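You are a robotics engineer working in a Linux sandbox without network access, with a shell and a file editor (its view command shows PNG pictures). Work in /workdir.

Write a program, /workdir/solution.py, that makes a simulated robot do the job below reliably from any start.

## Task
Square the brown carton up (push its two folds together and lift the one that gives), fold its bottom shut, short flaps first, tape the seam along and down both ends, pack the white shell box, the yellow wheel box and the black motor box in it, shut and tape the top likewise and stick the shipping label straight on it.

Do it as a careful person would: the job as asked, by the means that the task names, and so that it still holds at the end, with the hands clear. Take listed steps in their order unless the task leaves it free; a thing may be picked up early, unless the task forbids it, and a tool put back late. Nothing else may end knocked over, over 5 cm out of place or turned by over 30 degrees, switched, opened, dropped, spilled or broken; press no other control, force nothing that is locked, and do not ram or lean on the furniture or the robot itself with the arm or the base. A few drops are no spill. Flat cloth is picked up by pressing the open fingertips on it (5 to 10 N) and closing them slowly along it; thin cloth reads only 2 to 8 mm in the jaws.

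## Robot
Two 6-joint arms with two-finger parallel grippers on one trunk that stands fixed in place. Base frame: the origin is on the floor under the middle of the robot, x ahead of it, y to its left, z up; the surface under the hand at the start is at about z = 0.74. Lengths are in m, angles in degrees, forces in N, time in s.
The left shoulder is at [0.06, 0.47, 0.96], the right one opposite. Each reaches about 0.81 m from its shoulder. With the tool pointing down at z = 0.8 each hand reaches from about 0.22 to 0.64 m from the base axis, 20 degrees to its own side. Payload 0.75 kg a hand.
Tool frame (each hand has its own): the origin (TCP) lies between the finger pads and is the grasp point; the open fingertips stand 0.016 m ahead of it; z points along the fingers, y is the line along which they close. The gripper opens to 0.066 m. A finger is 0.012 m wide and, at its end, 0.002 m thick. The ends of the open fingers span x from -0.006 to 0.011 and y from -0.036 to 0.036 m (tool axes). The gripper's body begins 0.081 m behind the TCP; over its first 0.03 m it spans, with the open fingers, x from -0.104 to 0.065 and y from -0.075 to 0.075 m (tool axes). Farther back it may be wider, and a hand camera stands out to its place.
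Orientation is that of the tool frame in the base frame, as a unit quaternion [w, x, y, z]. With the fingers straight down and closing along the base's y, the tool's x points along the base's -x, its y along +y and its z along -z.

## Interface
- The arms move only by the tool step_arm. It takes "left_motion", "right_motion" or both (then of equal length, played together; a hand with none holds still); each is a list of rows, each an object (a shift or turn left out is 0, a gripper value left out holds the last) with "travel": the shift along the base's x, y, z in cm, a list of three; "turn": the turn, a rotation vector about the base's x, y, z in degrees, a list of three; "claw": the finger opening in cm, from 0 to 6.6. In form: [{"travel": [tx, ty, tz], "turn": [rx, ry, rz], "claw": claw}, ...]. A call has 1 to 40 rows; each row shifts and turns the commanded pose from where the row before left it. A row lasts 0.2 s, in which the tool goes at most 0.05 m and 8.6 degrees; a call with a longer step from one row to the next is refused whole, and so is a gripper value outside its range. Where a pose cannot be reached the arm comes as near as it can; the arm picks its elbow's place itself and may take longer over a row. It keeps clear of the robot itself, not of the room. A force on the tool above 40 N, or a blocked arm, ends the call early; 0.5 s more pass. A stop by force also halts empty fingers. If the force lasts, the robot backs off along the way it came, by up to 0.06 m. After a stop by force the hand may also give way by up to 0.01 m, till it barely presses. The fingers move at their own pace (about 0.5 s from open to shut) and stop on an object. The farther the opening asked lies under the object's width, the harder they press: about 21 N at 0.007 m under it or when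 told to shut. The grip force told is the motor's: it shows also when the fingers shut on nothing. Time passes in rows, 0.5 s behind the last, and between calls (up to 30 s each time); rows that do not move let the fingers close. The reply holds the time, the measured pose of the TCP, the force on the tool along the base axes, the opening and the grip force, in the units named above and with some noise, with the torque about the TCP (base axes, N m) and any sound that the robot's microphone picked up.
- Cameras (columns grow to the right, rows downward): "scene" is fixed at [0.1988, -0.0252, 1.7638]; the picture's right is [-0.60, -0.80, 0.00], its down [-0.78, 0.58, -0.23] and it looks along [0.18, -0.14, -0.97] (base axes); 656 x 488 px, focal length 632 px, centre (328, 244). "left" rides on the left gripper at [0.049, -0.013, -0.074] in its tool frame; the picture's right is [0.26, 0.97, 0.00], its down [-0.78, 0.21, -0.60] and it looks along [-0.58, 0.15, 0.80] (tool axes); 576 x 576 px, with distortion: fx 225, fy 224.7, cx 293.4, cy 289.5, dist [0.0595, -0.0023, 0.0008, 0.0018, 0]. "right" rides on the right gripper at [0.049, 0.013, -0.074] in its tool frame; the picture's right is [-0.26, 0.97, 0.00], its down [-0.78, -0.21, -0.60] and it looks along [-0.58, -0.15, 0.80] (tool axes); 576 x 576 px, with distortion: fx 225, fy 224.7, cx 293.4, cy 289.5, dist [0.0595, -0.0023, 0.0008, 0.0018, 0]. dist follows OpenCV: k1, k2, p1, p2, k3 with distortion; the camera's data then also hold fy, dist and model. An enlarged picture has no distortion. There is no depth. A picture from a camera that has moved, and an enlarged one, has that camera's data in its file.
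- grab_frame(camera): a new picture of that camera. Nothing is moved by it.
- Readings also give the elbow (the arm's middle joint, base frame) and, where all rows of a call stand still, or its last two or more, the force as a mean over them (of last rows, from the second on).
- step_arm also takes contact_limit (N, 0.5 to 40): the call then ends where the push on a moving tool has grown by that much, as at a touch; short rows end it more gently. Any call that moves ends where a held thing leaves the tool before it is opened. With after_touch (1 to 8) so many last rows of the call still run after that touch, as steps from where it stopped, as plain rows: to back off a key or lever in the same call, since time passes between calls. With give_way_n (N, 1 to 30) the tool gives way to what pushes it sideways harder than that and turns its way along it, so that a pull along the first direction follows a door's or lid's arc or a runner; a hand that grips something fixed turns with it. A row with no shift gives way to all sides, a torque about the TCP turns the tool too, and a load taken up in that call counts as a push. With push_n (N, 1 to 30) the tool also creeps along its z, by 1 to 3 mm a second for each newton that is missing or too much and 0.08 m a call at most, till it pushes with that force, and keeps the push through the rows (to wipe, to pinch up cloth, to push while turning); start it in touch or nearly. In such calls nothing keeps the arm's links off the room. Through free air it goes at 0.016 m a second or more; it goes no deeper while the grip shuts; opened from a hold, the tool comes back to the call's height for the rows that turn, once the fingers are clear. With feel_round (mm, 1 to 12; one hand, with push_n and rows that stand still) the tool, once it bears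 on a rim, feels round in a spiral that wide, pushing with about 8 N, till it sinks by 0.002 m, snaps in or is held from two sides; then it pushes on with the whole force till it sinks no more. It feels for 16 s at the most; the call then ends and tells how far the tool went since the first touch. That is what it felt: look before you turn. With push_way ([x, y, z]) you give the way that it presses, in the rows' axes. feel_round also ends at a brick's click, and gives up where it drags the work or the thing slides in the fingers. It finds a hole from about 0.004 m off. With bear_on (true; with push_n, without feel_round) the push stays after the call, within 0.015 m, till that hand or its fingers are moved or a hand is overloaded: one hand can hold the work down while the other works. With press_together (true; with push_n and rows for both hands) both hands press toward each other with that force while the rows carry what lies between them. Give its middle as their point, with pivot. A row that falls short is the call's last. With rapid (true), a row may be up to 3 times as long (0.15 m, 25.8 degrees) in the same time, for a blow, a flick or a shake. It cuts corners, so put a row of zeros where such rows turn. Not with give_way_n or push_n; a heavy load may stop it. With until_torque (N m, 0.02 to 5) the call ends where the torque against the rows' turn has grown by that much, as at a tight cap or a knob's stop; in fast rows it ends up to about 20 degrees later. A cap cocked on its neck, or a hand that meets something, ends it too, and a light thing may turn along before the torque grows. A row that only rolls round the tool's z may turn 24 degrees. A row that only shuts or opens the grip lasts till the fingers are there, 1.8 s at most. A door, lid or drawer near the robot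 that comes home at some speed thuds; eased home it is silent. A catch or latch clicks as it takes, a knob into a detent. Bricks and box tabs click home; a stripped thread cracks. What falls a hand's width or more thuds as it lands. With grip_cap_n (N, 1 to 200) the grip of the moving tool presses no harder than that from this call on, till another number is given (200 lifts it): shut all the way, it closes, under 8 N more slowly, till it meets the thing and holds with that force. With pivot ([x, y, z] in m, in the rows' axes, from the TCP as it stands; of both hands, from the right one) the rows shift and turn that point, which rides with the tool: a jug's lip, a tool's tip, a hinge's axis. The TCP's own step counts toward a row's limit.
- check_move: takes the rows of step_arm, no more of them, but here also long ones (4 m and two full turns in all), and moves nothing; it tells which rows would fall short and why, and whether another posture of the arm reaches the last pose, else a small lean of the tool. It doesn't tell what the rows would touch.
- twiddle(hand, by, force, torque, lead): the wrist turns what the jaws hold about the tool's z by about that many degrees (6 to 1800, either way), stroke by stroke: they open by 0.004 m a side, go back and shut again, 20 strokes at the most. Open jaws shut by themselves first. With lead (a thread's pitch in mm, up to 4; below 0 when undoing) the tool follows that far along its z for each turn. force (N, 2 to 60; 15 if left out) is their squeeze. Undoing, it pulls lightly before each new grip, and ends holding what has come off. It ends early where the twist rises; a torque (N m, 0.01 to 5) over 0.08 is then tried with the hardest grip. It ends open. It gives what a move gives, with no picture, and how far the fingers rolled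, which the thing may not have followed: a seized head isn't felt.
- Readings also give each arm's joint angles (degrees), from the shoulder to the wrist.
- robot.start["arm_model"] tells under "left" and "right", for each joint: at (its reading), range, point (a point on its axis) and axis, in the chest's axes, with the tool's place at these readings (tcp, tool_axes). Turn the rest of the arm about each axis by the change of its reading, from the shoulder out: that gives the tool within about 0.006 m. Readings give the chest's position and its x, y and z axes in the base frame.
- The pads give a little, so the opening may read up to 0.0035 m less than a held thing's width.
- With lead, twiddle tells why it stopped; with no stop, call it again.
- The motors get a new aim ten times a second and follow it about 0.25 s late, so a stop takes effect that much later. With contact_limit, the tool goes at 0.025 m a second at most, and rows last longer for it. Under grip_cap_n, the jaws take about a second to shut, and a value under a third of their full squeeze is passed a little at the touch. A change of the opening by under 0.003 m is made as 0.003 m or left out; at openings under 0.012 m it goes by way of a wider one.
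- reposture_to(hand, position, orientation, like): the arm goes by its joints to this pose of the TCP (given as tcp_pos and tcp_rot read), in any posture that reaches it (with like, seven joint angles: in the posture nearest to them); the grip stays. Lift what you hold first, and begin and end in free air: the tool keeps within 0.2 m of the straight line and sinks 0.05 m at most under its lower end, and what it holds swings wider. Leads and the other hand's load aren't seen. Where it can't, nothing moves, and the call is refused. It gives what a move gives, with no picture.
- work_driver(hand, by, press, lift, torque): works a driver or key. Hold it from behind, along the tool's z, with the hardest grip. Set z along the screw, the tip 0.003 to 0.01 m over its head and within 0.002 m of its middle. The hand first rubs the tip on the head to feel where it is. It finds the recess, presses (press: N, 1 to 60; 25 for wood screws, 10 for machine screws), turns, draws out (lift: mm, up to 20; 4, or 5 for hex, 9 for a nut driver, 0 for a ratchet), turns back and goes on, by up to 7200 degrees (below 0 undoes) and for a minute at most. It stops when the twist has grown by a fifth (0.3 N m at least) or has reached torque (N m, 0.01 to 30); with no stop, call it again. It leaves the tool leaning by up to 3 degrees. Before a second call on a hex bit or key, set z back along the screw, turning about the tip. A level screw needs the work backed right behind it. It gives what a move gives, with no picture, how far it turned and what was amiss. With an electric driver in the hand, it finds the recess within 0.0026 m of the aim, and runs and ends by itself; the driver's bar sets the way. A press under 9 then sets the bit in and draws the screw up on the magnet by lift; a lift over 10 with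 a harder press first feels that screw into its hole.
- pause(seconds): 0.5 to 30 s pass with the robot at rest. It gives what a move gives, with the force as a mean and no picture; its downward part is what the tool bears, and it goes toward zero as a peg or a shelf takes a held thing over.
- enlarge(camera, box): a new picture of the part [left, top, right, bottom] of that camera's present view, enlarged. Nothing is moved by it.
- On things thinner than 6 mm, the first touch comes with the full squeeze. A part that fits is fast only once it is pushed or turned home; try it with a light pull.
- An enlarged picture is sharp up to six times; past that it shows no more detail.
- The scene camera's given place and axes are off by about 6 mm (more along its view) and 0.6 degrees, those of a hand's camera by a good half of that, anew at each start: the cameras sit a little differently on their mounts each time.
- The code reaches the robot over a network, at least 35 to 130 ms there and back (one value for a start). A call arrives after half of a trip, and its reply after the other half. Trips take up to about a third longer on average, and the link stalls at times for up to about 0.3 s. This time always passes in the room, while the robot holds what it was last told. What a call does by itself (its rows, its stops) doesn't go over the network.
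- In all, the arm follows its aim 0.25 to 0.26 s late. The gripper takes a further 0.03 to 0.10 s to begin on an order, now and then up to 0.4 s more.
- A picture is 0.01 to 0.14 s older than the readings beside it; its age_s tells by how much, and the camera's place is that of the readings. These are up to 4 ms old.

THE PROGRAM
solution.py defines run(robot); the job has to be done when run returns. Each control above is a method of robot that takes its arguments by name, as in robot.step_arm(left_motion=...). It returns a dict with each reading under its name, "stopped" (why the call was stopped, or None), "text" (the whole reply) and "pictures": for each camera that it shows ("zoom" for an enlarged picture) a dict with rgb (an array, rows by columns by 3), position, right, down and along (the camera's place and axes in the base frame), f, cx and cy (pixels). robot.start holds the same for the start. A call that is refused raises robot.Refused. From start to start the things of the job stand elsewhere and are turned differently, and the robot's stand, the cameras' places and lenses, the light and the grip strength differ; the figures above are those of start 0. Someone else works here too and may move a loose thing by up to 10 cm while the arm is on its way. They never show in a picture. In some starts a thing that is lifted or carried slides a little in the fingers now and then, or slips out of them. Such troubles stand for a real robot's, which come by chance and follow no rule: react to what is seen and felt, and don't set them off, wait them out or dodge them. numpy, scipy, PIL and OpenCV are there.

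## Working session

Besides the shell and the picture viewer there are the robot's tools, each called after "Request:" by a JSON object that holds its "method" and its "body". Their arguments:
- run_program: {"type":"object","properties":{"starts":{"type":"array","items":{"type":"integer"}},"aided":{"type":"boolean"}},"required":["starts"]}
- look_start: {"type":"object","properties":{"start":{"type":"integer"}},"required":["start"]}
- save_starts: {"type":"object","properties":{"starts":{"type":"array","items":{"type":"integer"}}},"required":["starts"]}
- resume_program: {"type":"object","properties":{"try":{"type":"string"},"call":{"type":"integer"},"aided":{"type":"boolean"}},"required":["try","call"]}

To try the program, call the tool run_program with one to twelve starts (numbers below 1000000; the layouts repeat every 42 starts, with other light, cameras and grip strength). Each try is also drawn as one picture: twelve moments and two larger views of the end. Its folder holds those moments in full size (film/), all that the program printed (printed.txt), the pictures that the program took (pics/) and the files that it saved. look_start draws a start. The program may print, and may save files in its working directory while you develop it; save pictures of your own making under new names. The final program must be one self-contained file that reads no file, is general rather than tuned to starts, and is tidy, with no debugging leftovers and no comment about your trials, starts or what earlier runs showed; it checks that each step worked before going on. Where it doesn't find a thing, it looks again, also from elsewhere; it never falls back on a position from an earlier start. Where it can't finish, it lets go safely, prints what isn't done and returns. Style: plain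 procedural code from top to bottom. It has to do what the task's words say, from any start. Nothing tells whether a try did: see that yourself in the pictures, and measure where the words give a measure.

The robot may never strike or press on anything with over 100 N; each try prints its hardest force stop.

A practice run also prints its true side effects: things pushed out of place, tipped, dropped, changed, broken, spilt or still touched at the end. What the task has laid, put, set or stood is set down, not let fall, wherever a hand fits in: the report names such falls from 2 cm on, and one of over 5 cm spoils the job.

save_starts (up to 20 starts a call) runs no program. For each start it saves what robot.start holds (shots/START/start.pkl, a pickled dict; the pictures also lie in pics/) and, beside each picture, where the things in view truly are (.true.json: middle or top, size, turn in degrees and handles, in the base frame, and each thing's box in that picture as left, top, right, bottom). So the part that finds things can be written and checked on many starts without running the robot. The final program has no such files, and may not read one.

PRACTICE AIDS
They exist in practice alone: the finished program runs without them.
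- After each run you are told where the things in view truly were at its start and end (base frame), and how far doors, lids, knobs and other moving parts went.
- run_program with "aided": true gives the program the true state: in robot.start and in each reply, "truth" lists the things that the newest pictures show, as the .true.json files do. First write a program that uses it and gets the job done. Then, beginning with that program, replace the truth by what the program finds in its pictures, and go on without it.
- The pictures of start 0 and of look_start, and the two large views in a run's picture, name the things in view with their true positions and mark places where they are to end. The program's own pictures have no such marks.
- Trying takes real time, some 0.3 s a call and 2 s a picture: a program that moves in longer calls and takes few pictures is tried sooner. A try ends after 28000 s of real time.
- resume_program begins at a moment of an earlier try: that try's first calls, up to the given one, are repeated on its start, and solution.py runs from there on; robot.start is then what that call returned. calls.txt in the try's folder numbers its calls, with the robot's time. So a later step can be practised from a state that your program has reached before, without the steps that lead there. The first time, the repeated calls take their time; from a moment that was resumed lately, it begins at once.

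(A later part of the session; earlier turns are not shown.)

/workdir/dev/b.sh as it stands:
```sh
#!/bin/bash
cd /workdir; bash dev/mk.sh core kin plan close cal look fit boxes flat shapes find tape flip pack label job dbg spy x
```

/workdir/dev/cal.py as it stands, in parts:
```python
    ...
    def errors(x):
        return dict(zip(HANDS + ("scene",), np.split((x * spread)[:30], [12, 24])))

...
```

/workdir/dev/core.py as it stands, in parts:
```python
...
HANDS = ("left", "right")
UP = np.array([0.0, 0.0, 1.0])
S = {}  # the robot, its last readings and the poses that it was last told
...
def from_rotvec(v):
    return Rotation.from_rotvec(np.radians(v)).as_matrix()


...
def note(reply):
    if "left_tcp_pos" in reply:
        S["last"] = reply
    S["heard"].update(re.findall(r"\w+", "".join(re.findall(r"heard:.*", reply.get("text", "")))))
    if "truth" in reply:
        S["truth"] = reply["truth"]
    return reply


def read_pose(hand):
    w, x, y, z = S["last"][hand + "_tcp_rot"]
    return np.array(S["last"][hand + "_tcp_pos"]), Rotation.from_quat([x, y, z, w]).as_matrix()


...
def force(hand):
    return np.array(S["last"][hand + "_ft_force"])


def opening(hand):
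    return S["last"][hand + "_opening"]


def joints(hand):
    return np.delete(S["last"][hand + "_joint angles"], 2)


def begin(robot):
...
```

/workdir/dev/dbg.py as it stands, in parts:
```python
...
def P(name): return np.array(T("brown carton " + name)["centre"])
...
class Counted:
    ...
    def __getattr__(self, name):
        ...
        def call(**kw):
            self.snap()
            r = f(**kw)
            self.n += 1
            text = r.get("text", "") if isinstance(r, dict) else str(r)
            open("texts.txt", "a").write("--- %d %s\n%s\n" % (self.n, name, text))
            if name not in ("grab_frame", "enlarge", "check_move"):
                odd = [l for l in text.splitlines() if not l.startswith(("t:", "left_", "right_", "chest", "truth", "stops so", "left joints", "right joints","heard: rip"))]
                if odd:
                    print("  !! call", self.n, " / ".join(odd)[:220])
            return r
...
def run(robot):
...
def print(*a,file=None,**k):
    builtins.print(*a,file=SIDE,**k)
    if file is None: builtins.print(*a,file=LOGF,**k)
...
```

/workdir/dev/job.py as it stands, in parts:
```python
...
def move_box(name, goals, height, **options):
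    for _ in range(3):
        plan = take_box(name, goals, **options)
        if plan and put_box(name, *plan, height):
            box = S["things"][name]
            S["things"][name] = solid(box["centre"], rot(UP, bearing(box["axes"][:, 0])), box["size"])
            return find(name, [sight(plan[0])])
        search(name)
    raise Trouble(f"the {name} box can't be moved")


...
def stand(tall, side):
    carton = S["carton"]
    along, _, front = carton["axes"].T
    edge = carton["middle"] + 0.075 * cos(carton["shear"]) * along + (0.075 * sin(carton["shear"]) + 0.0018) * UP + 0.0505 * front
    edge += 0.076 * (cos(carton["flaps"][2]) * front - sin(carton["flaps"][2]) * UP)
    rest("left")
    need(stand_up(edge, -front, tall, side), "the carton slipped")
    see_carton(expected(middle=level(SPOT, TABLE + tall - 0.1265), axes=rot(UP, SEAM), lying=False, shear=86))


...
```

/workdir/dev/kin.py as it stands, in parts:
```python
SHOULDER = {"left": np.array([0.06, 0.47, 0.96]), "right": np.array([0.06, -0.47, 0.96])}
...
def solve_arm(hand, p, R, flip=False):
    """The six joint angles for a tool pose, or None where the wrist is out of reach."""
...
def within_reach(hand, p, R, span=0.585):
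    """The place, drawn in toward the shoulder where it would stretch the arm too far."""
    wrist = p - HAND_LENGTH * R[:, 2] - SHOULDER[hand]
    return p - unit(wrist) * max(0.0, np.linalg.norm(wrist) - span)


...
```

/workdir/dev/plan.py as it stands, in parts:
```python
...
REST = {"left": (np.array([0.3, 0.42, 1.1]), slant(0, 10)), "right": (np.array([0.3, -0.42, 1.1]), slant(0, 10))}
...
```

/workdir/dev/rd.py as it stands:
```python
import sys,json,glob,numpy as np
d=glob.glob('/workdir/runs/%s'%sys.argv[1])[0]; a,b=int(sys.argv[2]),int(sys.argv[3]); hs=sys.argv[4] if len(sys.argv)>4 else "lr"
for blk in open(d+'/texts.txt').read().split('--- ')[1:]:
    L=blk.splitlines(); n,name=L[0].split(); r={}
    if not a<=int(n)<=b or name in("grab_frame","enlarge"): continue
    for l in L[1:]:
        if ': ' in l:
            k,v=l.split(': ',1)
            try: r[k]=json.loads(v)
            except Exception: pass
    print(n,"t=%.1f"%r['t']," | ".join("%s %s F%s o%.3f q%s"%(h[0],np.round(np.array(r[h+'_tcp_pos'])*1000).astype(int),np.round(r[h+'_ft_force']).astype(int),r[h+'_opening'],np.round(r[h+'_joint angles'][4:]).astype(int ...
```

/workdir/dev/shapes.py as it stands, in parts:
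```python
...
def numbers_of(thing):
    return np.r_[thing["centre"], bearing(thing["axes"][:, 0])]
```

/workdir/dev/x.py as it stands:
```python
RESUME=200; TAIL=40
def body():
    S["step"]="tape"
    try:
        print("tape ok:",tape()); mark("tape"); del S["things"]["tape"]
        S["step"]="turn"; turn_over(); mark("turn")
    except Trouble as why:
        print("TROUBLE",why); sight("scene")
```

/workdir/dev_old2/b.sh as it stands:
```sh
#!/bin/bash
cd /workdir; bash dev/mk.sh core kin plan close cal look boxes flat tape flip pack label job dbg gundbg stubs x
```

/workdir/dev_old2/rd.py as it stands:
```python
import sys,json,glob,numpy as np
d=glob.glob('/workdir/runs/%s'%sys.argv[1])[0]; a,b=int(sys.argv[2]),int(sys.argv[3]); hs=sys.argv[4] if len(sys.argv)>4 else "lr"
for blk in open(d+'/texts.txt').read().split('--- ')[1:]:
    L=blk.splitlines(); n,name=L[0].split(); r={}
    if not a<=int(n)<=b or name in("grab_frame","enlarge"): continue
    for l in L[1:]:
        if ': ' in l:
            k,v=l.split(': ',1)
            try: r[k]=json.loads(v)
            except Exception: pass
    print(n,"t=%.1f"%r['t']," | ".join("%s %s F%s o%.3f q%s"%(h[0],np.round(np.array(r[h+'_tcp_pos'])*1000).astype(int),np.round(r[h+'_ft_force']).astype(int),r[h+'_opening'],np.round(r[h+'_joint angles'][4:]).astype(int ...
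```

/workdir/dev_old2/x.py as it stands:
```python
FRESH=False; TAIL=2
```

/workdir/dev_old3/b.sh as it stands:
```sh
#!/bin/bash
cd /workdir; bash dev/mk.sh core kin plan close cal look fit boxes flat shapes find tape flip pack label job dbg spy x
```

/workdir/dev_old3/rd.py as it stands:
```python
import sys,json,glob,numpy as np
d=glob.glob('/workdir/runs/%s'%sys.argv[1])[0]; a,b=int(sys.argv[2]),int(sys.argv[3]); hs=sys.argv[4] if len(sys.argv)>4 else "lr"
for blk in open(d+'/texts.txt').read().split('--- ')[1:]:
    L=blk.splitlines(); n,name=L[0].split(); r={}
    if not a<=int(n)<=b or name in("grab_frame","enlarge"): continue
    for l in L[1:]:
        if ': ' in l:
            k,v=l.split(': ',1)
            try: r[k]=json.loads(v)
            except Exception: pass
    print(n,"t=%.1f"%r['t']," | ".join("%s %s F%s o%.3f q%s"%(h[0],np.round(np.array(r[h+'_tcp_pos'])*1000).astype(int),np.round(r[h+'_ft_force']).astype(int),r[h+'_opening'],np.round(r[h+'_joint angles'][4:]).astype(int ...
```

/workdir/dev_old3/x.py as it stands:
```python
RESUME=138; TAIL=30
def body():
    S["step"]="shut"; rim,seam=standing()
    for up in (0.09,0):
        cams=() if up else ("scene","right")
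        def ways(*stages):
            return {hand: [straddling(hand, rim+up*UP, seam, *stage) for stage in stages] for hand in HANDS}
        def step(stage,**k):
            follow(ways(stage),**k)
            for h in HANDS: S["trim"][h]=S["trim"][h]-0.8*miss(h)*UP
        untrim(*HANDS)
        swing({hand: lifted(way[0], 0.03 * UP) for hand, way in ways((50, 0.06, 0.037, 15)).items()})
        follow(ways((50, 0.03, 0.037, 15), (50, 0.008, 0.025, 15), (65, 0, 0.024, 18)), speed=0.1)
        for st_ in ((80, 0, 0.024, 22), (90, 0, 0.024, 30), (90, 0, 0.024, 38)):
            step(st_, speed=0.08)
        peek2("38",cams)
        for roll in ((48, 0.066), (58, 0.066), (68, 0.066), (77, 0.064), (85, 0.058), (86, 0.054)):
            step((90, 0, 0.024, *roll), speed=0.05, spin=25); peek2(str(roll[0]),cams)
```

View /workdir/runs/120_start29/film.png

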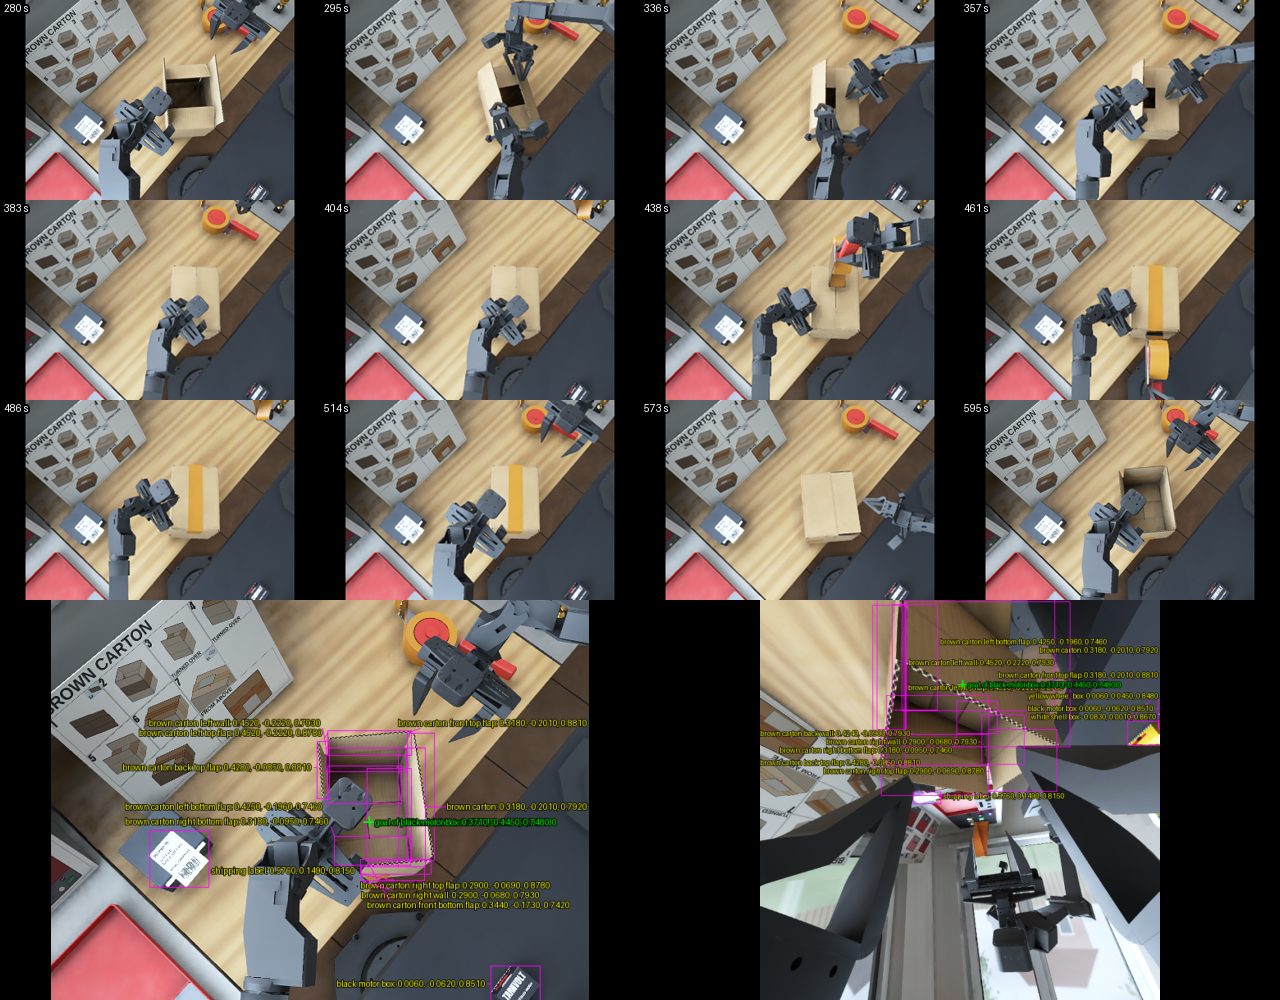

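```bash
cd /workdir; grep -v "^ *std\|^ *lie" runs/120_start29/side.txt | cut -c1-130 | head -70
```

```text
restored 101 call 200
   gun [395 -579 768] 7 q0.61 err [-3 -1 -1] -0.2 moved [0 1 -2]
## MARK gun call 213 t=406.0
50 -72
145,-45,0   220 est [145 3 -36] true [143 4 -30] o21.7 M [-34] c [0 1 1] 
137,-45,0   223 est [137 2 -45] true [136 4 -41] o21.7 M [-14] c [0 1 1] 
131,-45,0   226 est [131 0 -47] true [130 3 -43] o21.7 M [-15] c [0 1 1] 
125,-48,2   228 est [126 0 -48] true [125 4 -44] o21.9 M [-34] c [0 1 1] 
125,-50,3   230 est [125 0 -48] true [125 3 -45] o21.9 M [-45] c [0 1 1] rip
130,-45,0   232 est [130 1 -42] true [131 3 -41] o21.7 M [-26] c [0 1 1] 
131,-11,0   235 est [131 -1 -13] true [129 2 -8] o21.7 M [-24] c [0 1 1] 
125,-14,2   237 est [127 0 -14] true [125 2 -11] o21.9 M [-45] c [0 1 1] rip
130,-11,0   239 est [130 -1 -9] true [129 2 -7] o21.9 M [-21] c [0 1 1] 
102,18,0    241 est [104 3 24] true [98 4 26] o21.9 M [15] c [0 1 1] 
98,14,12    244 est [113 -9 11] true [100 -4 14] o21.7 M [23] c [1 1 1] rip
70,14,12    247 est [76 -3 11] true [67 -3 14] o21.7 M [11] c [1 1 1] rip
45,14,12    250 est [52 -1 11] true [43 0 14] o21.7 M [5] c [1 1 1] rip
5,14,11     255 est [13 1 11] true [3 0 14] o21.7 M [12] c [1 2 1] rip
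-40,14,11   258 est [-33 0 11] true [-42 1 14] o21.7 M [13] c [0 2 1] rip
-80,14,11   261 est [-74 0 11] true [-82 0 14] o21.7 M [17] c [0 2 1] rip
-120,12,8   265 est [-126 0 9] true [-134 2 10] o21.7 M [29] c [0 2 1] rip
-130,-4,0   267 est [-130 10 12] true [-140 12 4] o21.7 M [42] c [0 2 1] 
-128,-4,0   270 est [-128 2 -8] true [-136 1 -15] o21.7 M [20] c [0 2 1] 
-128,-4,0   273 est [-127 1 -5] true [-136 1 -12] o21.7 M [35] c [0 2 1] 
-125,-8,4   275 est [-117 3 -2] true [-126 3 -10] o21.7 M [41] c [0 2 1] 
-125,-12,5  277 est [-116 3 -4] true [-125 2 -12] o21.7 M [38] c [0 2 1] 
-125,-15,6  279 est [-115 3 -8] true [-125 2 -19] o21.9 M [33] c [0 2 1] 
-125,-18,7  281 est [-114 4 -11] true [-126 0 -24] o21.9 M [42] c [0 2 1] 
-125,-22,8  283 est [-113 4 -11] true [-126 1 -24] o21.9 M [50] c [0 2 1] 
-125,-26,9  285 est [-112 5 -14] true [-126 -1 -29] o21.9 M [54] c [1 2 1] rip
-125,-29,9  287 est [-112 6 -17] true [-127 -1 -33] o22.1 M [50] c [1 2 1] 
-125,-32,9  289 est [-112 5 -18] true [-125 -2 -32] o22.1 M [64] c [1 2 1] 
-125,-36,9  291 est [-112 5 -19] true [-126 -2 -35] o22.1 M [54] c [1 2 1] 
-125,-40,9  293 est [-111 5 -20] true [-126 0 -37] o22.1 M [54] c [1 2 1] 
-125,-43,9  295 est [-111 5 -24] true [-126 -2 -40] o22.1 M [58] c [1 2 1] rip
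-125,-46,9  297 est [-111 5 -26] true [-126 -1 -42] o22.1 M [49] c [1 2 1] 
-125,-50,9  299 est [-111 5 -30] true [-126 -2 -46] o22.1 M [50] c [1 2 1] 
-125,-54,9  301 est [-111 5 -33] true [-126 -2 -50] o22.1 M [49] c [1 2 1] 
## MARK down call 301 t=468.1
-180,-30,0  303 est [-178 4 -22] true [-200 -3 -22] o22.1 M [4] c [1 2 1] 
  !! call 305 heard: snap
-100,100,0  306 est [-100 -116 110] true [-108 -115 113] o22.1 M [-5] c [1 2 1] snap
   whole True
   gun [400 -580 768] 7 q0.59 err [-3 -1 -1] -0.6 moved [4 -1 0]
   tape [52 55 58 60 55 88 82] True
tape ok: True
## MARK tape call 329 t=527.1
## MARK laid call 342 t=561.7
## MARK turn call 361 t=594.3
## END call 361
```

```bash
cd /workdir; python3 dev/rd.py 101_start29 139 156 2>&1 | cut -c1-200; for d in runs/101_start*; do echo $d; sed -n '/MARK creased/,/MARK shut/p' $d/log.txt | cut -c1-130; done
```

```text
139 t=284.4 l [ 332  -17 1039] F[ 3 -8  1] o0.066 q[-35  32  24] | r [ 419 -291 1037] F[-7 -1 -4] o0.066 q[  42  109 -109]
140 t=285.3 l [ 334  -16 1039] F[ 2 -5  0] o0.066 q[-35  31  23] | r [ 420 -290 1036] F[1 1 2] o0.066 q[  42  108 -110]
141 t=286.1 l [ 334  -16 1038] F[ 0 -3  2] o0.066 q[-36  30  24] | r [ 419 -290 1033] F[9 1 1] o0.066 q[  42  108 -110]
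142 t=288.2 l [352 -60 959] F[-4  9  1] o0.066 q[-46  23  33] | r [ 397 -249  952] F[3 0 4] o0.066 q[  42   93 -113]
143 t=289.0 l [354 -64 954] F[-5  8  2] o0.066 q[-46  22  29] | r [ 396 -246  948] F[ 2 -2  5] o0.066 q[  43   93 -110]
144 t=290.0 l [357 -67 946] F[-3  7  4] o0.066 q[-50  21  25] | r [ 393 -241  942] F[ 2 -3  7] o0.066 q[  43   91 -102]
145 t=291.0 l [357 -70 945] F[-2  8  2] o0.066 q[-49  22  17] | r [ 394 -236  943] F[-4 -3  2] o0.066 q[ 43  91 -94]
146 t=292.0 l [357 -73 947] F[-2 10  3] o0.066 q[-47  23   6] | r [ 393 -234  945] F[-8 -5  0] o0.066 q[ 43  92 -84]
147 t=293.0 l [360 -75 949] F[-2 16  2] o0.066 q[-46  25  -5] | r [ 395 -231  948] F[-12  -9   0] o0.066 q[ 43  92 -73]
148 t=294.1 l [358 -81 951] F[ 1 15  1] o0.066 q[-45  27 -16] | r [ 400 -227  951] F[-11 -11   0] o0.066 q[ 43  93 -61]
149 t=295.1 l [348 -90 955] F[ 1 16  0] o0.066 q[-46  28 -23] | r [ 402 -217  954] F[-10  -8   0] o0.066 q[ 44  93 -50]
150 t=296.1 l [349 -89 951] F[ 3 13 -1] o0.060 q[-47  29 -29] | r [ 404 -212  951] F[-15  -7  -1] o0.059 q[ 44  94 -43]
151 t=297.4 l [343 -92 951] F[8 2 1] o0.055 q[-47  29 -30] | r [ 407 -215  949] F[-11  -5   0] o0.055 q[ 44  94 -42]
152 t=298.6 l [342 -92 950] F[ 4 -8  1] o0.055 q[-47  26 -32] | r [ 400 -223  960] F[7 3 0] o0.066 q[ 44  94 -59]
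153 t=301.5 l [341 -92 952] F[-1  2  2] o0.054 q[-47  26 -32] | r [ 429 -250 1047] F[0 0 0] o0.066 q[ 24  99 -46]
154 t=302.3 l [341 -92 954] F[ 2 -3 -2] o0.054 q[-47  26 -33] | r [ 428 -250 1052] F[-1 -1 -4] o0.066 q[ 24  99 -46]
155 t=304.9 l [340 -92 956] F[ 1 -2 -3] o0.054 q[-47  26 -33] | r [ 378 -272 1111] F[6 2 4] o0.066 q[ 30  83 -77]
156 t=305.7 l [340 -92 956] F[ 0 -2 -3] o0.054 q[-47  26 -33] | r [ 378 -271 1102] F[5 2 3] o0.066 q[ 30  81 -78]
runs/101_start0
## MARK creased call 150 t=294.8
  !! call 162 stopped in row 2 (right hand): the held thing left the tool; the commanded pose is now the measured one
   NOT FOUND [374 -147 865] -45.5 th90 [57 57 -2 -7] q[13 11] err [41 27 -1] 9.6 -0 [-27 -29 -28 -33]
   std [339 -171 865] -54.4 th90 [83 85 26 27] q[38] err [6 4 -1] 0.7 0 [-1 -1 0 0]
   std [344 -166 864] -51.9 th89 [89 89 13 92] q[34 12] err [5 3 -2] 0.4 1 [-1 -1 -2 2]
   std [343 -167 865] -51.7 th89 [89 91 88 86] q[40] err [7 4 -1] 0.7 0 [-1 1 1 -4]
## MARK shut call 213 t=385.1
runs/101_start10
## MARK creased call 153 t=291.1
  !! call 165 stopped in row 1 (left hand): the held thing left the tool; the commanded pose is now the measured one
TROUBLE in shut the flaps jammed
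## END call 166
runs/101_start16
## MARK creased call 157 t=314.7
  !! call 170 stopped in row 1 (right hand): the held thing left the tool; the commanded pose is now the measured one
TROUBLE in shut the flaps jammed
## END call 171
runs/101_start19
runs/101_start29
## MARK creased call 138 t=280.0
  !! call 153 stopped in row 9 (left hand): the held thing left the tool; the commanded pose is now the measured one
   NOT FOUND [377 -153 867] -45.5 th91 [56 55 2 -8] q[12 10] err [36 16 0] 8.9 1 [-27 -28 -22 -31]
   std [339 -172 867] -55.2 th90 [82 83 24 22] q[34 11] err [-1 -3 0] -0.6 0 [-1 0 1 -1]
   std [355 -165 865] -51.4 th90 [90 89 24 91] q[33 33] err [-1 -4 -1] -0.2 0 [0 -1 0 0]
   std [355 -165 865] -51.5 th90 [92 90 89 87] q[39] err [0 -1 -1] -0.3 0 [2 0 1 -3]
## MARK shut call 200 t=375.0
runs/101_start32
## MARK creased call 153 t=287.3
  !! call 164 stopped in row 2 (right hand): the held thing left the tool; the commanded pose is now the measured one
TROUBLE in shut the flaps jammed
## END call 165
runs/101_start33
## MARK creased call 142 t=273.9
  !! call 153 stopped in row 2 (right hand): the held thing left the tool; the commanded pose is now the measured one
TROUBLE in shut the flaps jammed
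## END call 154
runs/101_start5
## MARK creased call 148 t=293.4
   std [346 -178 867] -52.0 th92 [87 87 26 22] q[35 13] err [3 -4 0] -0.0 -0 [-1 -1 1 -1]
   NOT FOUND [346 -178 867] -52.0 th92 [87 87 26 22] q[30 14] err [-3 -13 1] -2.3 1 [-3 -3 14 -68]
   NOT FOUND [346 -178 867] -52.0 th92 [87 87 26 22] q[29 17] err [-3 -13 1] -2.3 1 [-3 -3 14 -68]
   std [352 -170 864] -49.7 th91 [89 89 13 90] q[30 14] err [2 -5 -2] -0.0 -0 [-1 -1 0 0]
   std [345 -173 867] -49.7 th91 [89 89 91 90] q[40] err [3 -3 0] 0.1 -0 [-1 -1 1 -1]
## MARK shut call 208 t=393.2
```

```bash
cd /workdir; for s in 10 16 32 33; do echo == $s; tail -5 runs/101_start$s/log.txt | cut -c1-150; done; python3 dev/rd.py 101_start10 155 166 | cut -c1-150; python3 dev/rd.py 101_start5 150 166 | cut -c1-150; ls -la runs/101_start10/ dev/core.py dev/close.py; grep -n "gripping" dev/*.py | cut -c1-140
```

```text
== 10
   std [375 -156 865] -44.6 th88 [57 56 -1 -6] q[38] err [2 0 -1] 0.2 -0 [0 1 -2 1]
## MARK creased call 153 t=291.1
  !! call 165 stopped in row 1 (left hand): the held thing left the tool; the commanded pose is now the measured one
TROUBLE in shut the flaps jammed
## END call 166
== 16
   std [366 -147 863] -44.4 th90 [57 57 -1 -7] q[34 34] err [3 -4 -4] -0.3 -0 [0 0 -2 1]
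## MARK creased call 157 t=314.7
  !! call 170 stopped in row 1 (right hand): the held thing left the tool; the commanded pose is now the measured one
TROUBLE in shut the flaps jammed
## END call 171
== 32
   std [375 -152 867] -46.5 th91 [59 57 -1 -3] q[37] err [-2 -2 1] -0.3 1 [1 0 -1 3]
## MARK creased call 153 t=287.3
  !! call 164 stopped in row 2 (right hand): the held thing left the tool; the commanded pose is now the measured one
TROUBLE in shut the flaps jammed
## END call 165
== 33
   std [369 -143 868] -45.4 th90 [56 57 -1 -6] q[39] err [10 3 1] 0.2 0 [-2 1 -1 1]
## MARK creased call 142 t=273.9
  !! call 153 stopped in row 2 (right hand): the held thing left the tool; the commanded pose is now the measured one
TROUBLE in shut the flaps jammed
## END call 154
155 t=296.5 l [ 334  -16 1033] F[ 4 -8  0] o0.066 q[-31  32  30] | r [ 415 -298 1037] F[-4  0  0] o0.066 q[  41  112 -107]
156 t=298.3 l [358 -55 959] F[-4  7  2] o0.066 q[-41  24  38] | r [ 392 -258  956] F[ 3 -1  3] o0.066 q[  42   96 -111]
157 t=299.0 l [361 -60 953] F[-4  6  3] o0.066 q[-43  24  35] | r [ 391 -254  949] F[ 2 -1  6] o0.066 q[  42   95 -108]
158 t=300.0 l [364 -64 948] F[-2  8  5] o0.066 q[-44  23  29] | r [ 391 -248  947] F[ 2 -2  9] o0.066 q[  43   94 -101]
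159 t=300.9 l [364 -66 946] F[0 5 6] o0.066 q[-45  23  24] | r [ 390 -245  946] F[-7 -5  2] o0.066 q[ 43  94 -92]
160 t=301.9 l [364 -68 943] F[-2 11  4] o0.066 q[-45  24  14] | r [ 388 -241  948] F[-7 -6  1] o0.066 q[ 43  95 -81]
161 t=302.9 l [368 -70 945] F[ 0 15  3] o0.066 q[-44  26   3] | r [ 390 -238  951] F[-11  -9  -1] o0.066 q[ 42  95 -70]
162 t=303.9 l [359 -78 947] F[ 1 16  2] o0.066 q[-42  28  -8] | r [ 394 -233  954] F[-11 -10   2] o0.066 q[ 43  96 -59]
163 t=304.9 l [351 -86 949] F[ 0 17  1] o0.064 q[-42  30 -17] | r [ 398 -227  955] F[-11 -11   0] o0.066 q[ 43  96 -49]
164 t=305.9 l [350 -89 947] F[ 2 15  0] o0.059 q[-42  30 -24] | r [ 400 -222  956] F[-12 -10   0] o0.060 q[ 43  97 -42]
165 t=307.3 l [344 -90 949] F[-1  5  2] o0.053 q[-43  30 -26] | r [ 403 -221  954] F[ 1 -2  2] o0.055 q[ 43  97 -40]
150 t=298.6 l [ 332  -20 1033] F[ 3 -8  1] o0.066 q[-36  32  27] | r [ 418 -295 1043] F[1 0 2] o0.066 q[  44  110 -112]
151 t=300.4 l [351 -61 956] F[-4  8  1] o0.066 q[-47  24  36] | r [ 399 -253  961] F[ 1 -1  4] o0.066 q[  45   95 -116]
152 t=301.2 l [353 -65 951] F[-4  8  2] o0.066 q[-47  23  33] | r [ 397 -249  954] F[ 3 -2  6] o0.066 q[  45   94 -112]
153 t=302.2 l [357 -72 944] F[-2  8  4] o0.066 q[-49  22  26] | r [ 394 -243  950] F[ 0 -3  7] o0.066 q[  46   93 -105]
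154 t=303.3 l [357 -72 942] F[-1  7  4] o0.066 q[-50  23  21] | r [ 394 -240  952] F[-6 -3  1] o0.066 q[ 46  93 -97]
155 t=304.4 l [358 -75 943] F[0 7 3] o0.066 q[-48  24  10] | r [ 394 -236  954] F[-8 -5  2] o0.066 q[ 46  94 -86]
156 t=305.4 l [361 -78 945] F[-1 17  1] o0.066 q[-47  26  -1] | r [ 395 -234  956] F[-11  -8   2] o0.066 q[ 46  94 -75]
157 t=306.4 l [354 -84 947] F[ 0 16  0] o0.066 q[-46  28 -12] | r [ 399 -231  958] F[ -9 -10   2] o0.066 q[ 46  94 -64]
158 t=307.9 l [348 -92 949] F[ 1 15 -1] o0.066 q[-45  30 -20] | r [ 401 -220  962] F[-10  -8   2] o0.063 q[ 46  95 -53]
159 t=309.6 l [337 -99 953] F[1 7 1] o0.059 q[-47  30 -27] | r [ 406 -217  961] F[-7 -3  3] o0.057 q[ 47  95 -44]
160 t=310.9 l [338 -98 949] F[  7 -10   2] o0.056 q[-48  28 -27] | r [ 408 -218  958] F[-10  -1   4] o0.054 q[ 47  95 -44]
161 t=312.2 l [341 -95 949] F[ 3 -7  4] o0.055 q[-48  26 -28] | r [ 400 -227  966] F[ 7  3 -2] o0.066 q[ 46  96 -61]
162 t=314.6 l [341 -95 949] F[ 2 -8  3] o0.055 q[-48  26 -28] | r [ 424 -254 1050] F[ 1  0 -2] o0.066 q[ 27 101 -49]
163 t=317.2 l [341 -94 949] F[ 1 -6  2] o0.055 q[-48  26 -28] | r [ 374 -274 1106] F[7 2 3] o0.066 q[ 32  84 -79]
165 t=320.2 l [341 -94 949] F[ 1 -6  2] o0.055 q[-48  26 -28] | r [ 269 -225 1097] F[3 3 2] o0.066 q[-7 65 17]
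-rw-r--r-- 1 agent agent  4799 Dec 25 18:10 dev/close.py
-rw-r--r-- 1 agent agent 12023 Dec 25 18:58 dev/core.py

runs/101_start10/:
total 136108
drwxr-xr-x   4 agent agent      4096 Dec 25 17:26 .
drwxr-xr-x 148 agent agent      4096 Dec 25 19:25 ..
-rw-r--r--   1 agent agent    620100 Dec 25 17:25 aims.pkl
-rw-r--r--   1 agent agent      3399 Jan  1  1970 calls.txt
drwxr-xr-x   2 agent agent      4096 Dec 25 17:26 film
-rw-r--r--   1 agent agent   1560423 Jan  1  1970 film.png
-rw-r--r--   1 agent agent      1541 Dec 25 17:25 log.txt
drwxr-xr-x   2 agent agent      4096 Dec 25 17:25 pics
-rw-r--r--   1 agent agent        49 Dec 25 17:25 printed.txt
-rw-r--r--   1 agent agent      1541 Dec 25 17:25 side.txt
-rw-r--r--   1 agent agent     94134 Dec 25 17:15 solution.py
-rw-r--r--   1 agent agent    103574 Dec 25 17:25 texts.txt
-rw-r--r--   1 agent agent 136953176 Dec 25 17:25 views.pkl
dev/core.py:107:    S["gripping"] = {h: False for h in HANDS}
dev/core.py:158:            S["gripping"][h] = False
dev/core.py:165:            if brushed and not S["gripping"][brushed[2]]:  # a flap that passes between open fingers counts as held and lost
dev/core.py:191:    S["gripping"][hand] = width == 0
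```

```bash
cd /workdir; diff <(sed -n '/^def follow/,/^def steps/p;/^def straddling/,/^def fold_long_flap/p' runs/101_start10/solution.py) <(sed -n '/^def follow/,/^def steps/p;/^def straddling/,/^def fold_long_flap/p' solution.py); du -sh runs; df -h /workdir | tail -1; for r in 108_start19 109_start19 110_start19 111_start19 113_start2; do echo == $r; cut -c1-140 runs/$r/log.txt | tail -8; done
```

```text
24c24
<     gripping = any(S["last"][h + "_gripper_force"] > 2 and opening(h) > 0.001 for h in hands)
---
>             S["gripping"][h] = False
28c28
<             wanted, brushed = dict(S["aim"]), re.search(r"row (\d+).*left the tool", reply["text"])
---
>             wanted, brushed = dict(S["aim"]), re.search(r"row (\d+) .(\w+) hand.*left the tool", reply["text"])
31c31
<             if brushed and not gripping:  # a flap that passes between open fingers counts as held and lost
---
>             if brushed and not S["gripping"][brushed[2]]:  # a flap that passes between open fingers counts as held and lost
45c45,46
<     reach, height = 0.038 * sin(angle) - gap * cos(angle), 0.038 * cos(angle) + gap * sin(angle)
---
>     radius = np.interp(angle, [65, 90], [0.036, 0.024])
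>     reach, height = radius * sin(angle) - gap * cos(angle), radius * cos(angle) + gap * sin(angle)
57,59c58,60
<     lead(ways((80, 0, 0.024, 22), (90, 0, 0.024, 30), (90, 0, 0.024, 38)), speed=0.08)
<     rolls = ((48, 0.066), (58, 0.066), (68, 0.066), (77, 0.064), (85, 0.058), (86, 0.054))
<     return lead(ways(*[(90, 0, 0.024, *roll) for roll in rolls]), speed=0.05, spin=25)
---
>     lead(ways((80, 0.002, 0.024, 22), (90, 0.003, 0.024, 30), (90, 0.002, 0.024, 38)), gain=0.8 * UP, speed=0.08)
>     rolls = ((0.001, 48), (0, 58), (-0.002, 68), (-0.004, 77), (-0.006, 84), (-0.008, 85, 0.058), (-0.009, 85, 0.053))
>     return lead(ways(*[(90, gap, 0.024, *roll) for gap, *roll in rolls]), gain=0.4, speed=0.05, spin=25)
6.3G	runs
/dev/vda        252G  8.5G   73G  11% /
== 108_start19
s6       141 l e[6 6 -1] F[0 7 4] o0 g14 r e[1 -6 -1] F[4 -10 -4] o22 g6 | [328 -231 776] -91.9 th2 [0 0 0 0] TILT 9
s7       144 l e[5 1 4] F[1 2 8] o0 g14 r e[1 -6 -2] F[-1 -12 -1] o22 g7 | [329 -228 788] -91.6 th2 [0 0 0 0] TILT 13
s8       147 l e[5 -1 6] F[1 3 9] o0 g14 r e[5 -10 0] F[-1 -16 1] o23 g9 | [331 -221 806] -91.1 th2 [0 0 0 0] TILT 19
s9       150 l e[5 1 7] F[-1 8 9] o0 g14 r e[8 -11 5] F[0 -19 7] o24 g12 | [333 -211 825] -90.5 th2 [0 0 0 0] TILT 25
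s10      153 l e[8 3 6] F[0 11 11] o0 g14 r e[11 -7 12] F[-1 -19 14] o25 g13 | [335 -196 845] -90.3 th2 [0 0 0 0] TILT 33
  !! call 154 stopped in row 2 (right hand): the force on the tool passed its limit at 47 N (the readings are from after the stop); the comm
end      155 l e[0 0 0] F[0 2 4] o0 g14 r e[0 0 0] F[2 -1 5] o27 g16 | [339 -192 849] -89.7 th2 [0 0 0 0] TILT 34
## END call 155
== 109_start19
      d=343.6
s11      150 l e[5 0 6] F[-1 7 10] o0 g15 r e[7 -12 3] F[-1 -18 6] o25 g13 | [332 -211 824] -90.8 th2 [0 0 0 0] TILT 25
      d=330.1
s12      152 l e[6 2 6] F[-2 13 14] o0 g14 r e[11 -8 12] F[-2 -23 14] o25 g18 | [334 -197 845] -90.4 th2 [0 0 0 0] TILT 33
      d=302.8
  !! call 153 stopped in row 2 (right hand): the force on the tool passed its limit at 51 N (the readings are from after the stop); the comm
end      154 l e[0 0 0] F[-1 5 5] o0 g15 r e[0 0 0] F[2 2 3] o25 g18 | [338 -193 849] -89.8 th2 [0 0 0 0] TILT 34
## END call 154
== 110_start19
s6       138 l e[2 3 -1] F[0 1 1] o0 g15 r e[3 0 0] F[2 2 -5] o41 g3 | [327 -231 786] -91.2 th2 [- 0 0 0] TILT 12
s7       140 l e[1 -1 2] F[0 -3 5] o0 g16 r e[0 1 0] F[0 2 -6] o32 g6 | [326 -228 793] -91.6 th2 [- 0 0 0] TILT 15
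s8       142 l e[1 -2 4] F[1 -3 6] o0 g16 r e[2 -1 0] F[-2 -2 -2] o25 g19 | [327 -226 800] -91.4 th2 [- 0 0 0] TILT 17
s9       144 l e[4 0 6] F[-2 7 14] o0 g15 r e[9 -11 5] F[1 -20 9] o25 g13 | [332 -211 824] -90.7 th2 [0 0 0 0] TILT 25
s10      146 l e[5 2 6] F[-2 12 14] o0 g14 r e[12 -8 12] F[0 -18 12] o25 g18 | [334 -197 845] -90.5 th2 [0 0 0 0] TILT 33
  !! call 147 stopped in row 2 (right hand): the force on the tool passed its limit at 40 N (the readings are from after the stop); the comm
end      148 l e[0 0 0] F[0 1 3] o0 g15 r e[0 0 0] F[0 0 4] o25 g17 | [336 -194 849] -89.9 th2 [0 0 0 0] TILT 34
## END call 148
== 111_start19
  f6 l [-20 -1] [0 1 13] r [1518 89] [1 -5 3] th2.2 tilt 0.2
h11 l [-24 0] [4 -12 9] r [1701 113] [-1 -2 0] th2.0 tilt 0.1
  f8 l [4 18] [-2 4 1] r [1445 125] [5 -2 -4] th2.0 tilt 0.1
  f14 l [58 52] [-2 4 1] r [1411 166] [4 0 -6] th2.0 tilt 0.8
  f20 l [109 87] [-2 3 0] r [1368 248] [2 0 -4] th2.0 tilt 1.4
  f20 l [115 93] [-2 3 0] r [1354 441] [0 0 -5] th2.0 tilt 1.7
  f6 l [36 -1] [1 -9 7] r [1448 131] [3 0 3] th2.0 tilt 0.1
## END call 166
== 113_start2
[{'name': 'red tape gun', 'centre': [0.439, -0.599, 0.769], 'size': [0.307, 0.125, 0.058], 'yaw': 7.0, 'tilt': 0, 'foot_top_z': [0.74, 0.798
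{'name': 'red tape gun', 'centre': [0.439, -0.599, 0.769], 'size': [0.307, 0.125, 0.058], 'yaw': 7.0, 'tilt': 0, 'foot_top_z': [0.74, 0.798]
## END call 11
```

```bash
cd /workdir; cat dev/dry.py; python3 -m pyflakes solution.py 2>&1 | head
```

```text
import sys,types,pickle,json
import numpy as np
src="".join(open('/workdir/dev/%s.py'%p).read() for p in "core kin plan close cal boxes flat tape flip pack".split())
exec(src)
np.set_printoptions(precision=3,suppress=True,linewidth=200)
REC=[]; WID=[]; TAG=[""]
def rec(h,place):
    S["aim"][h]=place[:2]; REC.append((TAG[0],h,np.array(place[0]),place[1])); WID.append(place[2] if len(place)>2 else None)
def follow(ways,**k):
    for h,w in ways.items():
        for place in w: rec(h,place)
def swing(goals,*a,**k):
    for h,g in goals.items(): rec(h,g)
travel=swing; lead=follow
def settle(*a,**k): pass
def flipped(h): return False
def pose(h): return S["aim"][h]
def mark(*a): pass
def gl(*a): pass
def see_gun(): pass
def grip(*a,**k): return 0.02
def reset():
    REC.clear(); WID.clear(); S["aim"]=dict(REST); S["trim"]={h:np.zeros(3) for h in HANDS}
    S["gun"]=(np.array([-0.017,-0.002,-0.039]),np.array([[cos(46),0,sin(46)],[0,-1,0],[sin(46),0,-cos(46)]]))
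def margin(h,p,R):
    q=solve_arm(h,p,R)
    span=np.linalg.norm(p-HAND_LENGTH*R[:,2]-SHOULDER[h])
    if q is None: return (0.6-span)*1000,"span"
    m=np.minimum(q-RANGES[:,0],RANGES[:,1]-q)
    return min(((0.6-span)*1000,"span"),(m.min()*2,"j%d"%(m.argmin()+1)),((q[4]-10)*2,"bend"))
def closing(rim,X):
    TAG[0]="crease"; crease_short_flaps(rim,X); TAG[0]="catch"; catch_short_flaps(rim,X)
    for h in ("right","left"):
        TAG[0]="out"; draw_out(h,rim,X); TAG[0]="long"; fold_long_flap(h,rim,X)
    TAG[0]="tape"; lay_tape(rim,X)
def report():
    W={}
    for i,(t,h,p,R) in enumerate(REC):
        m=margin(h,p,R); k=t+h[0]
        if t=="tape" and h=="right": k+="F" if (p-rim)@X>0 else "N"
        if k not in W or m[0]<W[k][0]: W[k]=(*m,i)
    return W
def reach(h,p,R=None,**k): rec(h,(p,S["aim"][h][1] if R is None else R))
go=reach
def shift(h,by,**k): rec(h,(S["aim"][h][0]+by,S["aim"][h][1]))
def opening(h): return 0.003
def pause(s): pass
def way_of(h):
    out=[]; w=0.066
    for (t,hh,p,R),x in zip(REC,WID):
        if hh==h: w=w if x is None else x; out.append((p,R,w))
    return out
def check(h,things=()):
    way=way_of(h); worst=(999,""); prev=None; jump=0; rm=(1,0)
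    for k,(a,b) in enumerate(zip(way,way[1:])):
        rm=min(rm,(room(b,things),k+1))
        for s in np.linspace(0,1,8):
            p,R=between(a,b,s); q=solve_arm(h,p,R); worst=min(worst,(*margin(h,p,R),k))
            if q is not None:
                if prev is not None: jump=max(jump,np.abs(q-prev).max())
                prev=q
    return "%4.0f%-4s@%d j%3.0f room %.3f@%d"%(*worst,jump,*rm)
def cloud(place,n=7): return place[0]+np.vstack([filled(b,n) for b in hand_bodies(place[2])])@place[1].T
def apart():
    from scipy.spatial import cKDTree
    return min((round(cKDTree(cloud(a)).query(cloud(b))[0].min(),3),k) for k,(a,b) in enumerate(zip(way_of("left"),way_of("right"))))
if __name__=="__main__":
  for z in (0.917,0.841):
    for x,y,b in [(0.37,-0.13,-42),(0.368,-0.148,-46),(0.39,-0.13,-42),(0.35,-0.13,-42),(0.37,-0.105,-42),(0.37,-0.155,-42),(0.37,-0.13,-48),(0.37,-0.13,-36),(0.396,-0.082,-38)]:
        reset(); rim=np.array([x,y,z]); X=heading(b); closing(rim,X)
        print(z,x,y,b," ".join("%s %.0f%s"%(k,v[0],"" if v[1]=="span" else v[1]) for k,v in report().items() if v[0]<50))
python3.13: No module named pyflakes
```

```bash
cd /workdir; cat > dev/fake.py <<'E'
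"""Runs the job on an ideal robot with perception stubbed, to catch Python errors. usage: fake.py [failure rate]"""
import sys,pickle,time,random
import numpy as np
src="".join(open('/workdir/dev/%s.py'%p).read() for p in "core kin plan close cal look fit boxes flat shapes find tape flip pack label job".split()) if len(sys.argv)<4 else open(sys.argv[3]).read()
exec(src)
RATE=float(sys.argv[1]) if len(sys.argv)>1 else 0; random.seed(int(sys.argv[2]) if len(sys.argv)>2 else 0)
def bad(k=1): return random.random()<RATE*k
class Fake:
    class Refused(Exception): pass
    def __init__(s):
        s.P={h:(REST[h][0].copy(),REST[h][1].copy()) for h in HANDS}; s.o={h:0.066 for h in HANDS}; s.t=0; s.n=0; s.start=s.reply()
    def reply(s,text="",stopped=None):
        r={"t":s.t,"stopped":stopped,"text":text}
        for h in HANDS:
            p,R=s.P[h]; x,y,z,w=Rotation.from_matrix(R).as_quat(); q=solve_arm(h,within_reach(h,p,R,0.6),R)
            r.update({h+"_tcp_pos":list(p),h+"_tcp_rot":[w,x,y,z],h+"_ft_force":[0,0,0],h+"_opening":s.o[h],h+"_gripper_force":0,h+"_joint angles":list(np.insert(q,2,0)),h+"_elbow":list(SHOULDER[h]+0.2*UP)})
        s.n+=1; return r
    def step_arm(s,**k):
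        for h in HANDS:
            rows=k.get(h+"_motion",[]); assert len(rows)<=40
            for row in rows:
                d=np.array(row.get("travel",[0,0,0]))/100; w=np.array(row.get("turn",[0,0,0.])); assert np.linalg.norm(d)<=0.05 and np.linalg.norm(w)<=8.6
                s.P[h]=(s.P[h][0]+d,from_rotvec(w)@s.P[h][1])
                if "claw" in row:
                    assert 0<=row["claw"]<=6.6001,row
                    s.o[h]=row["claw"]/100
                    if row["claw"]==0:
                        f=sys._getframe(2); n=f.f_code.co_name
                        s.o[h]=0 if bad() else f.f_locals["box"]["size"][1] if n=="take_box" else 0.022 if "gun" in n else 0.003 if n=="stand_up" else 0
        s.t+=0.5+0.2*max(len(k.get(h+"_motion",[])) for h in HANDS)
        if bad(0.05): return s.reply("stopped","force")
        return s.reply("heard: snap" if bad(0.05) else "heard: rip")
    def pause(s,seconds): s.t+=seconds; return s.reply()
    def reposture_to(s,**k): return s.reply()
def flipped(h): return False
def mark(n): print("%s %d %.0f"%(n,S["robot"].n,S["robot"].t),end=" | ")
def gl(*a): pass
def calibrate(): return [{}]
def sight(c): S["robot"].n+=1; return {}
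PLACES={"feeder":[.576,.144,.815,3],"gun":[.395,-.581,.77,7],"white":[.557,.019,.774,0],"yellow":[.454,.144,.754,3],"black":[.334,.096,.758,-61]}
def locate(shape,centre,span,yaws,pics):
    f=sys._getframe(1); name=f.f_locals.get("name")
    if name is None: return np.r_[centre,yaws[len(yaws)//2]],0.5
    return (numbers_of(S["things"][name]) if name in S["things"] else np.array(PLACES[name])),0.1 if bad() else 0.5
def refit(shape,guess,pics,spread=None): return np.array(guess,float),0.1 if bad() else 0.5
def clearest(shape,x,pics): return pics
def fit_carton(guess,pics): return guess,0.1 if bad() else 0.5
def tape_seen(pics): return not bad()
def feeder_empty(*a): return not bad()
r=Fake(); t0=time.time()
if "run" in globals(): run(r)
else: begin(r); body()
print("\ncalls",r.n,"t",round(r.t),"cpu",round(time.time()-t0))
E
timeout 500 python3 dev/fake.py 2>&1 | tail -20
```

```text
bearings 6 0 | TROUBLE in clear the yellow box can't be moved

calls 149 t 186 cpu 2
```

```bash
cd /workdir; sed -i 's/^def flipped(h): return False/def flipped(h): return False\ndef command_for(hand,p,R,flip=None): return within_reach(hand,p+S["trim"][hand],R,0.598),R/' dev/fake.py; timeout 500 python3 dev/fake.py 2>&1 | tail -20
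```

```text
bearings 6 0 | clear 36 50 |    goal [ 0.375 -0.165  0.74 ] -91 1.0
placed 49 74 | square 64 114 | stand 76 142 | creased 82 152 | shut 126 204 | gun 136 229 | 50 -78
down 186 276 |    whole True
seal 204 319 | laid 213 349 | turn 225 372 | pack 282 482 | creased 288 491 | shut 332 546 | gun 342 571 | 50 -68
down 392 618 |    whole True
seal2 410 660 | label 438 737 | 
calls 440 t 741 cpu 7
```

```bash
cd /workdir; echo "TAIL=2" > dev/x.py; bash dev/b.sh
```

```text
(no output)
```

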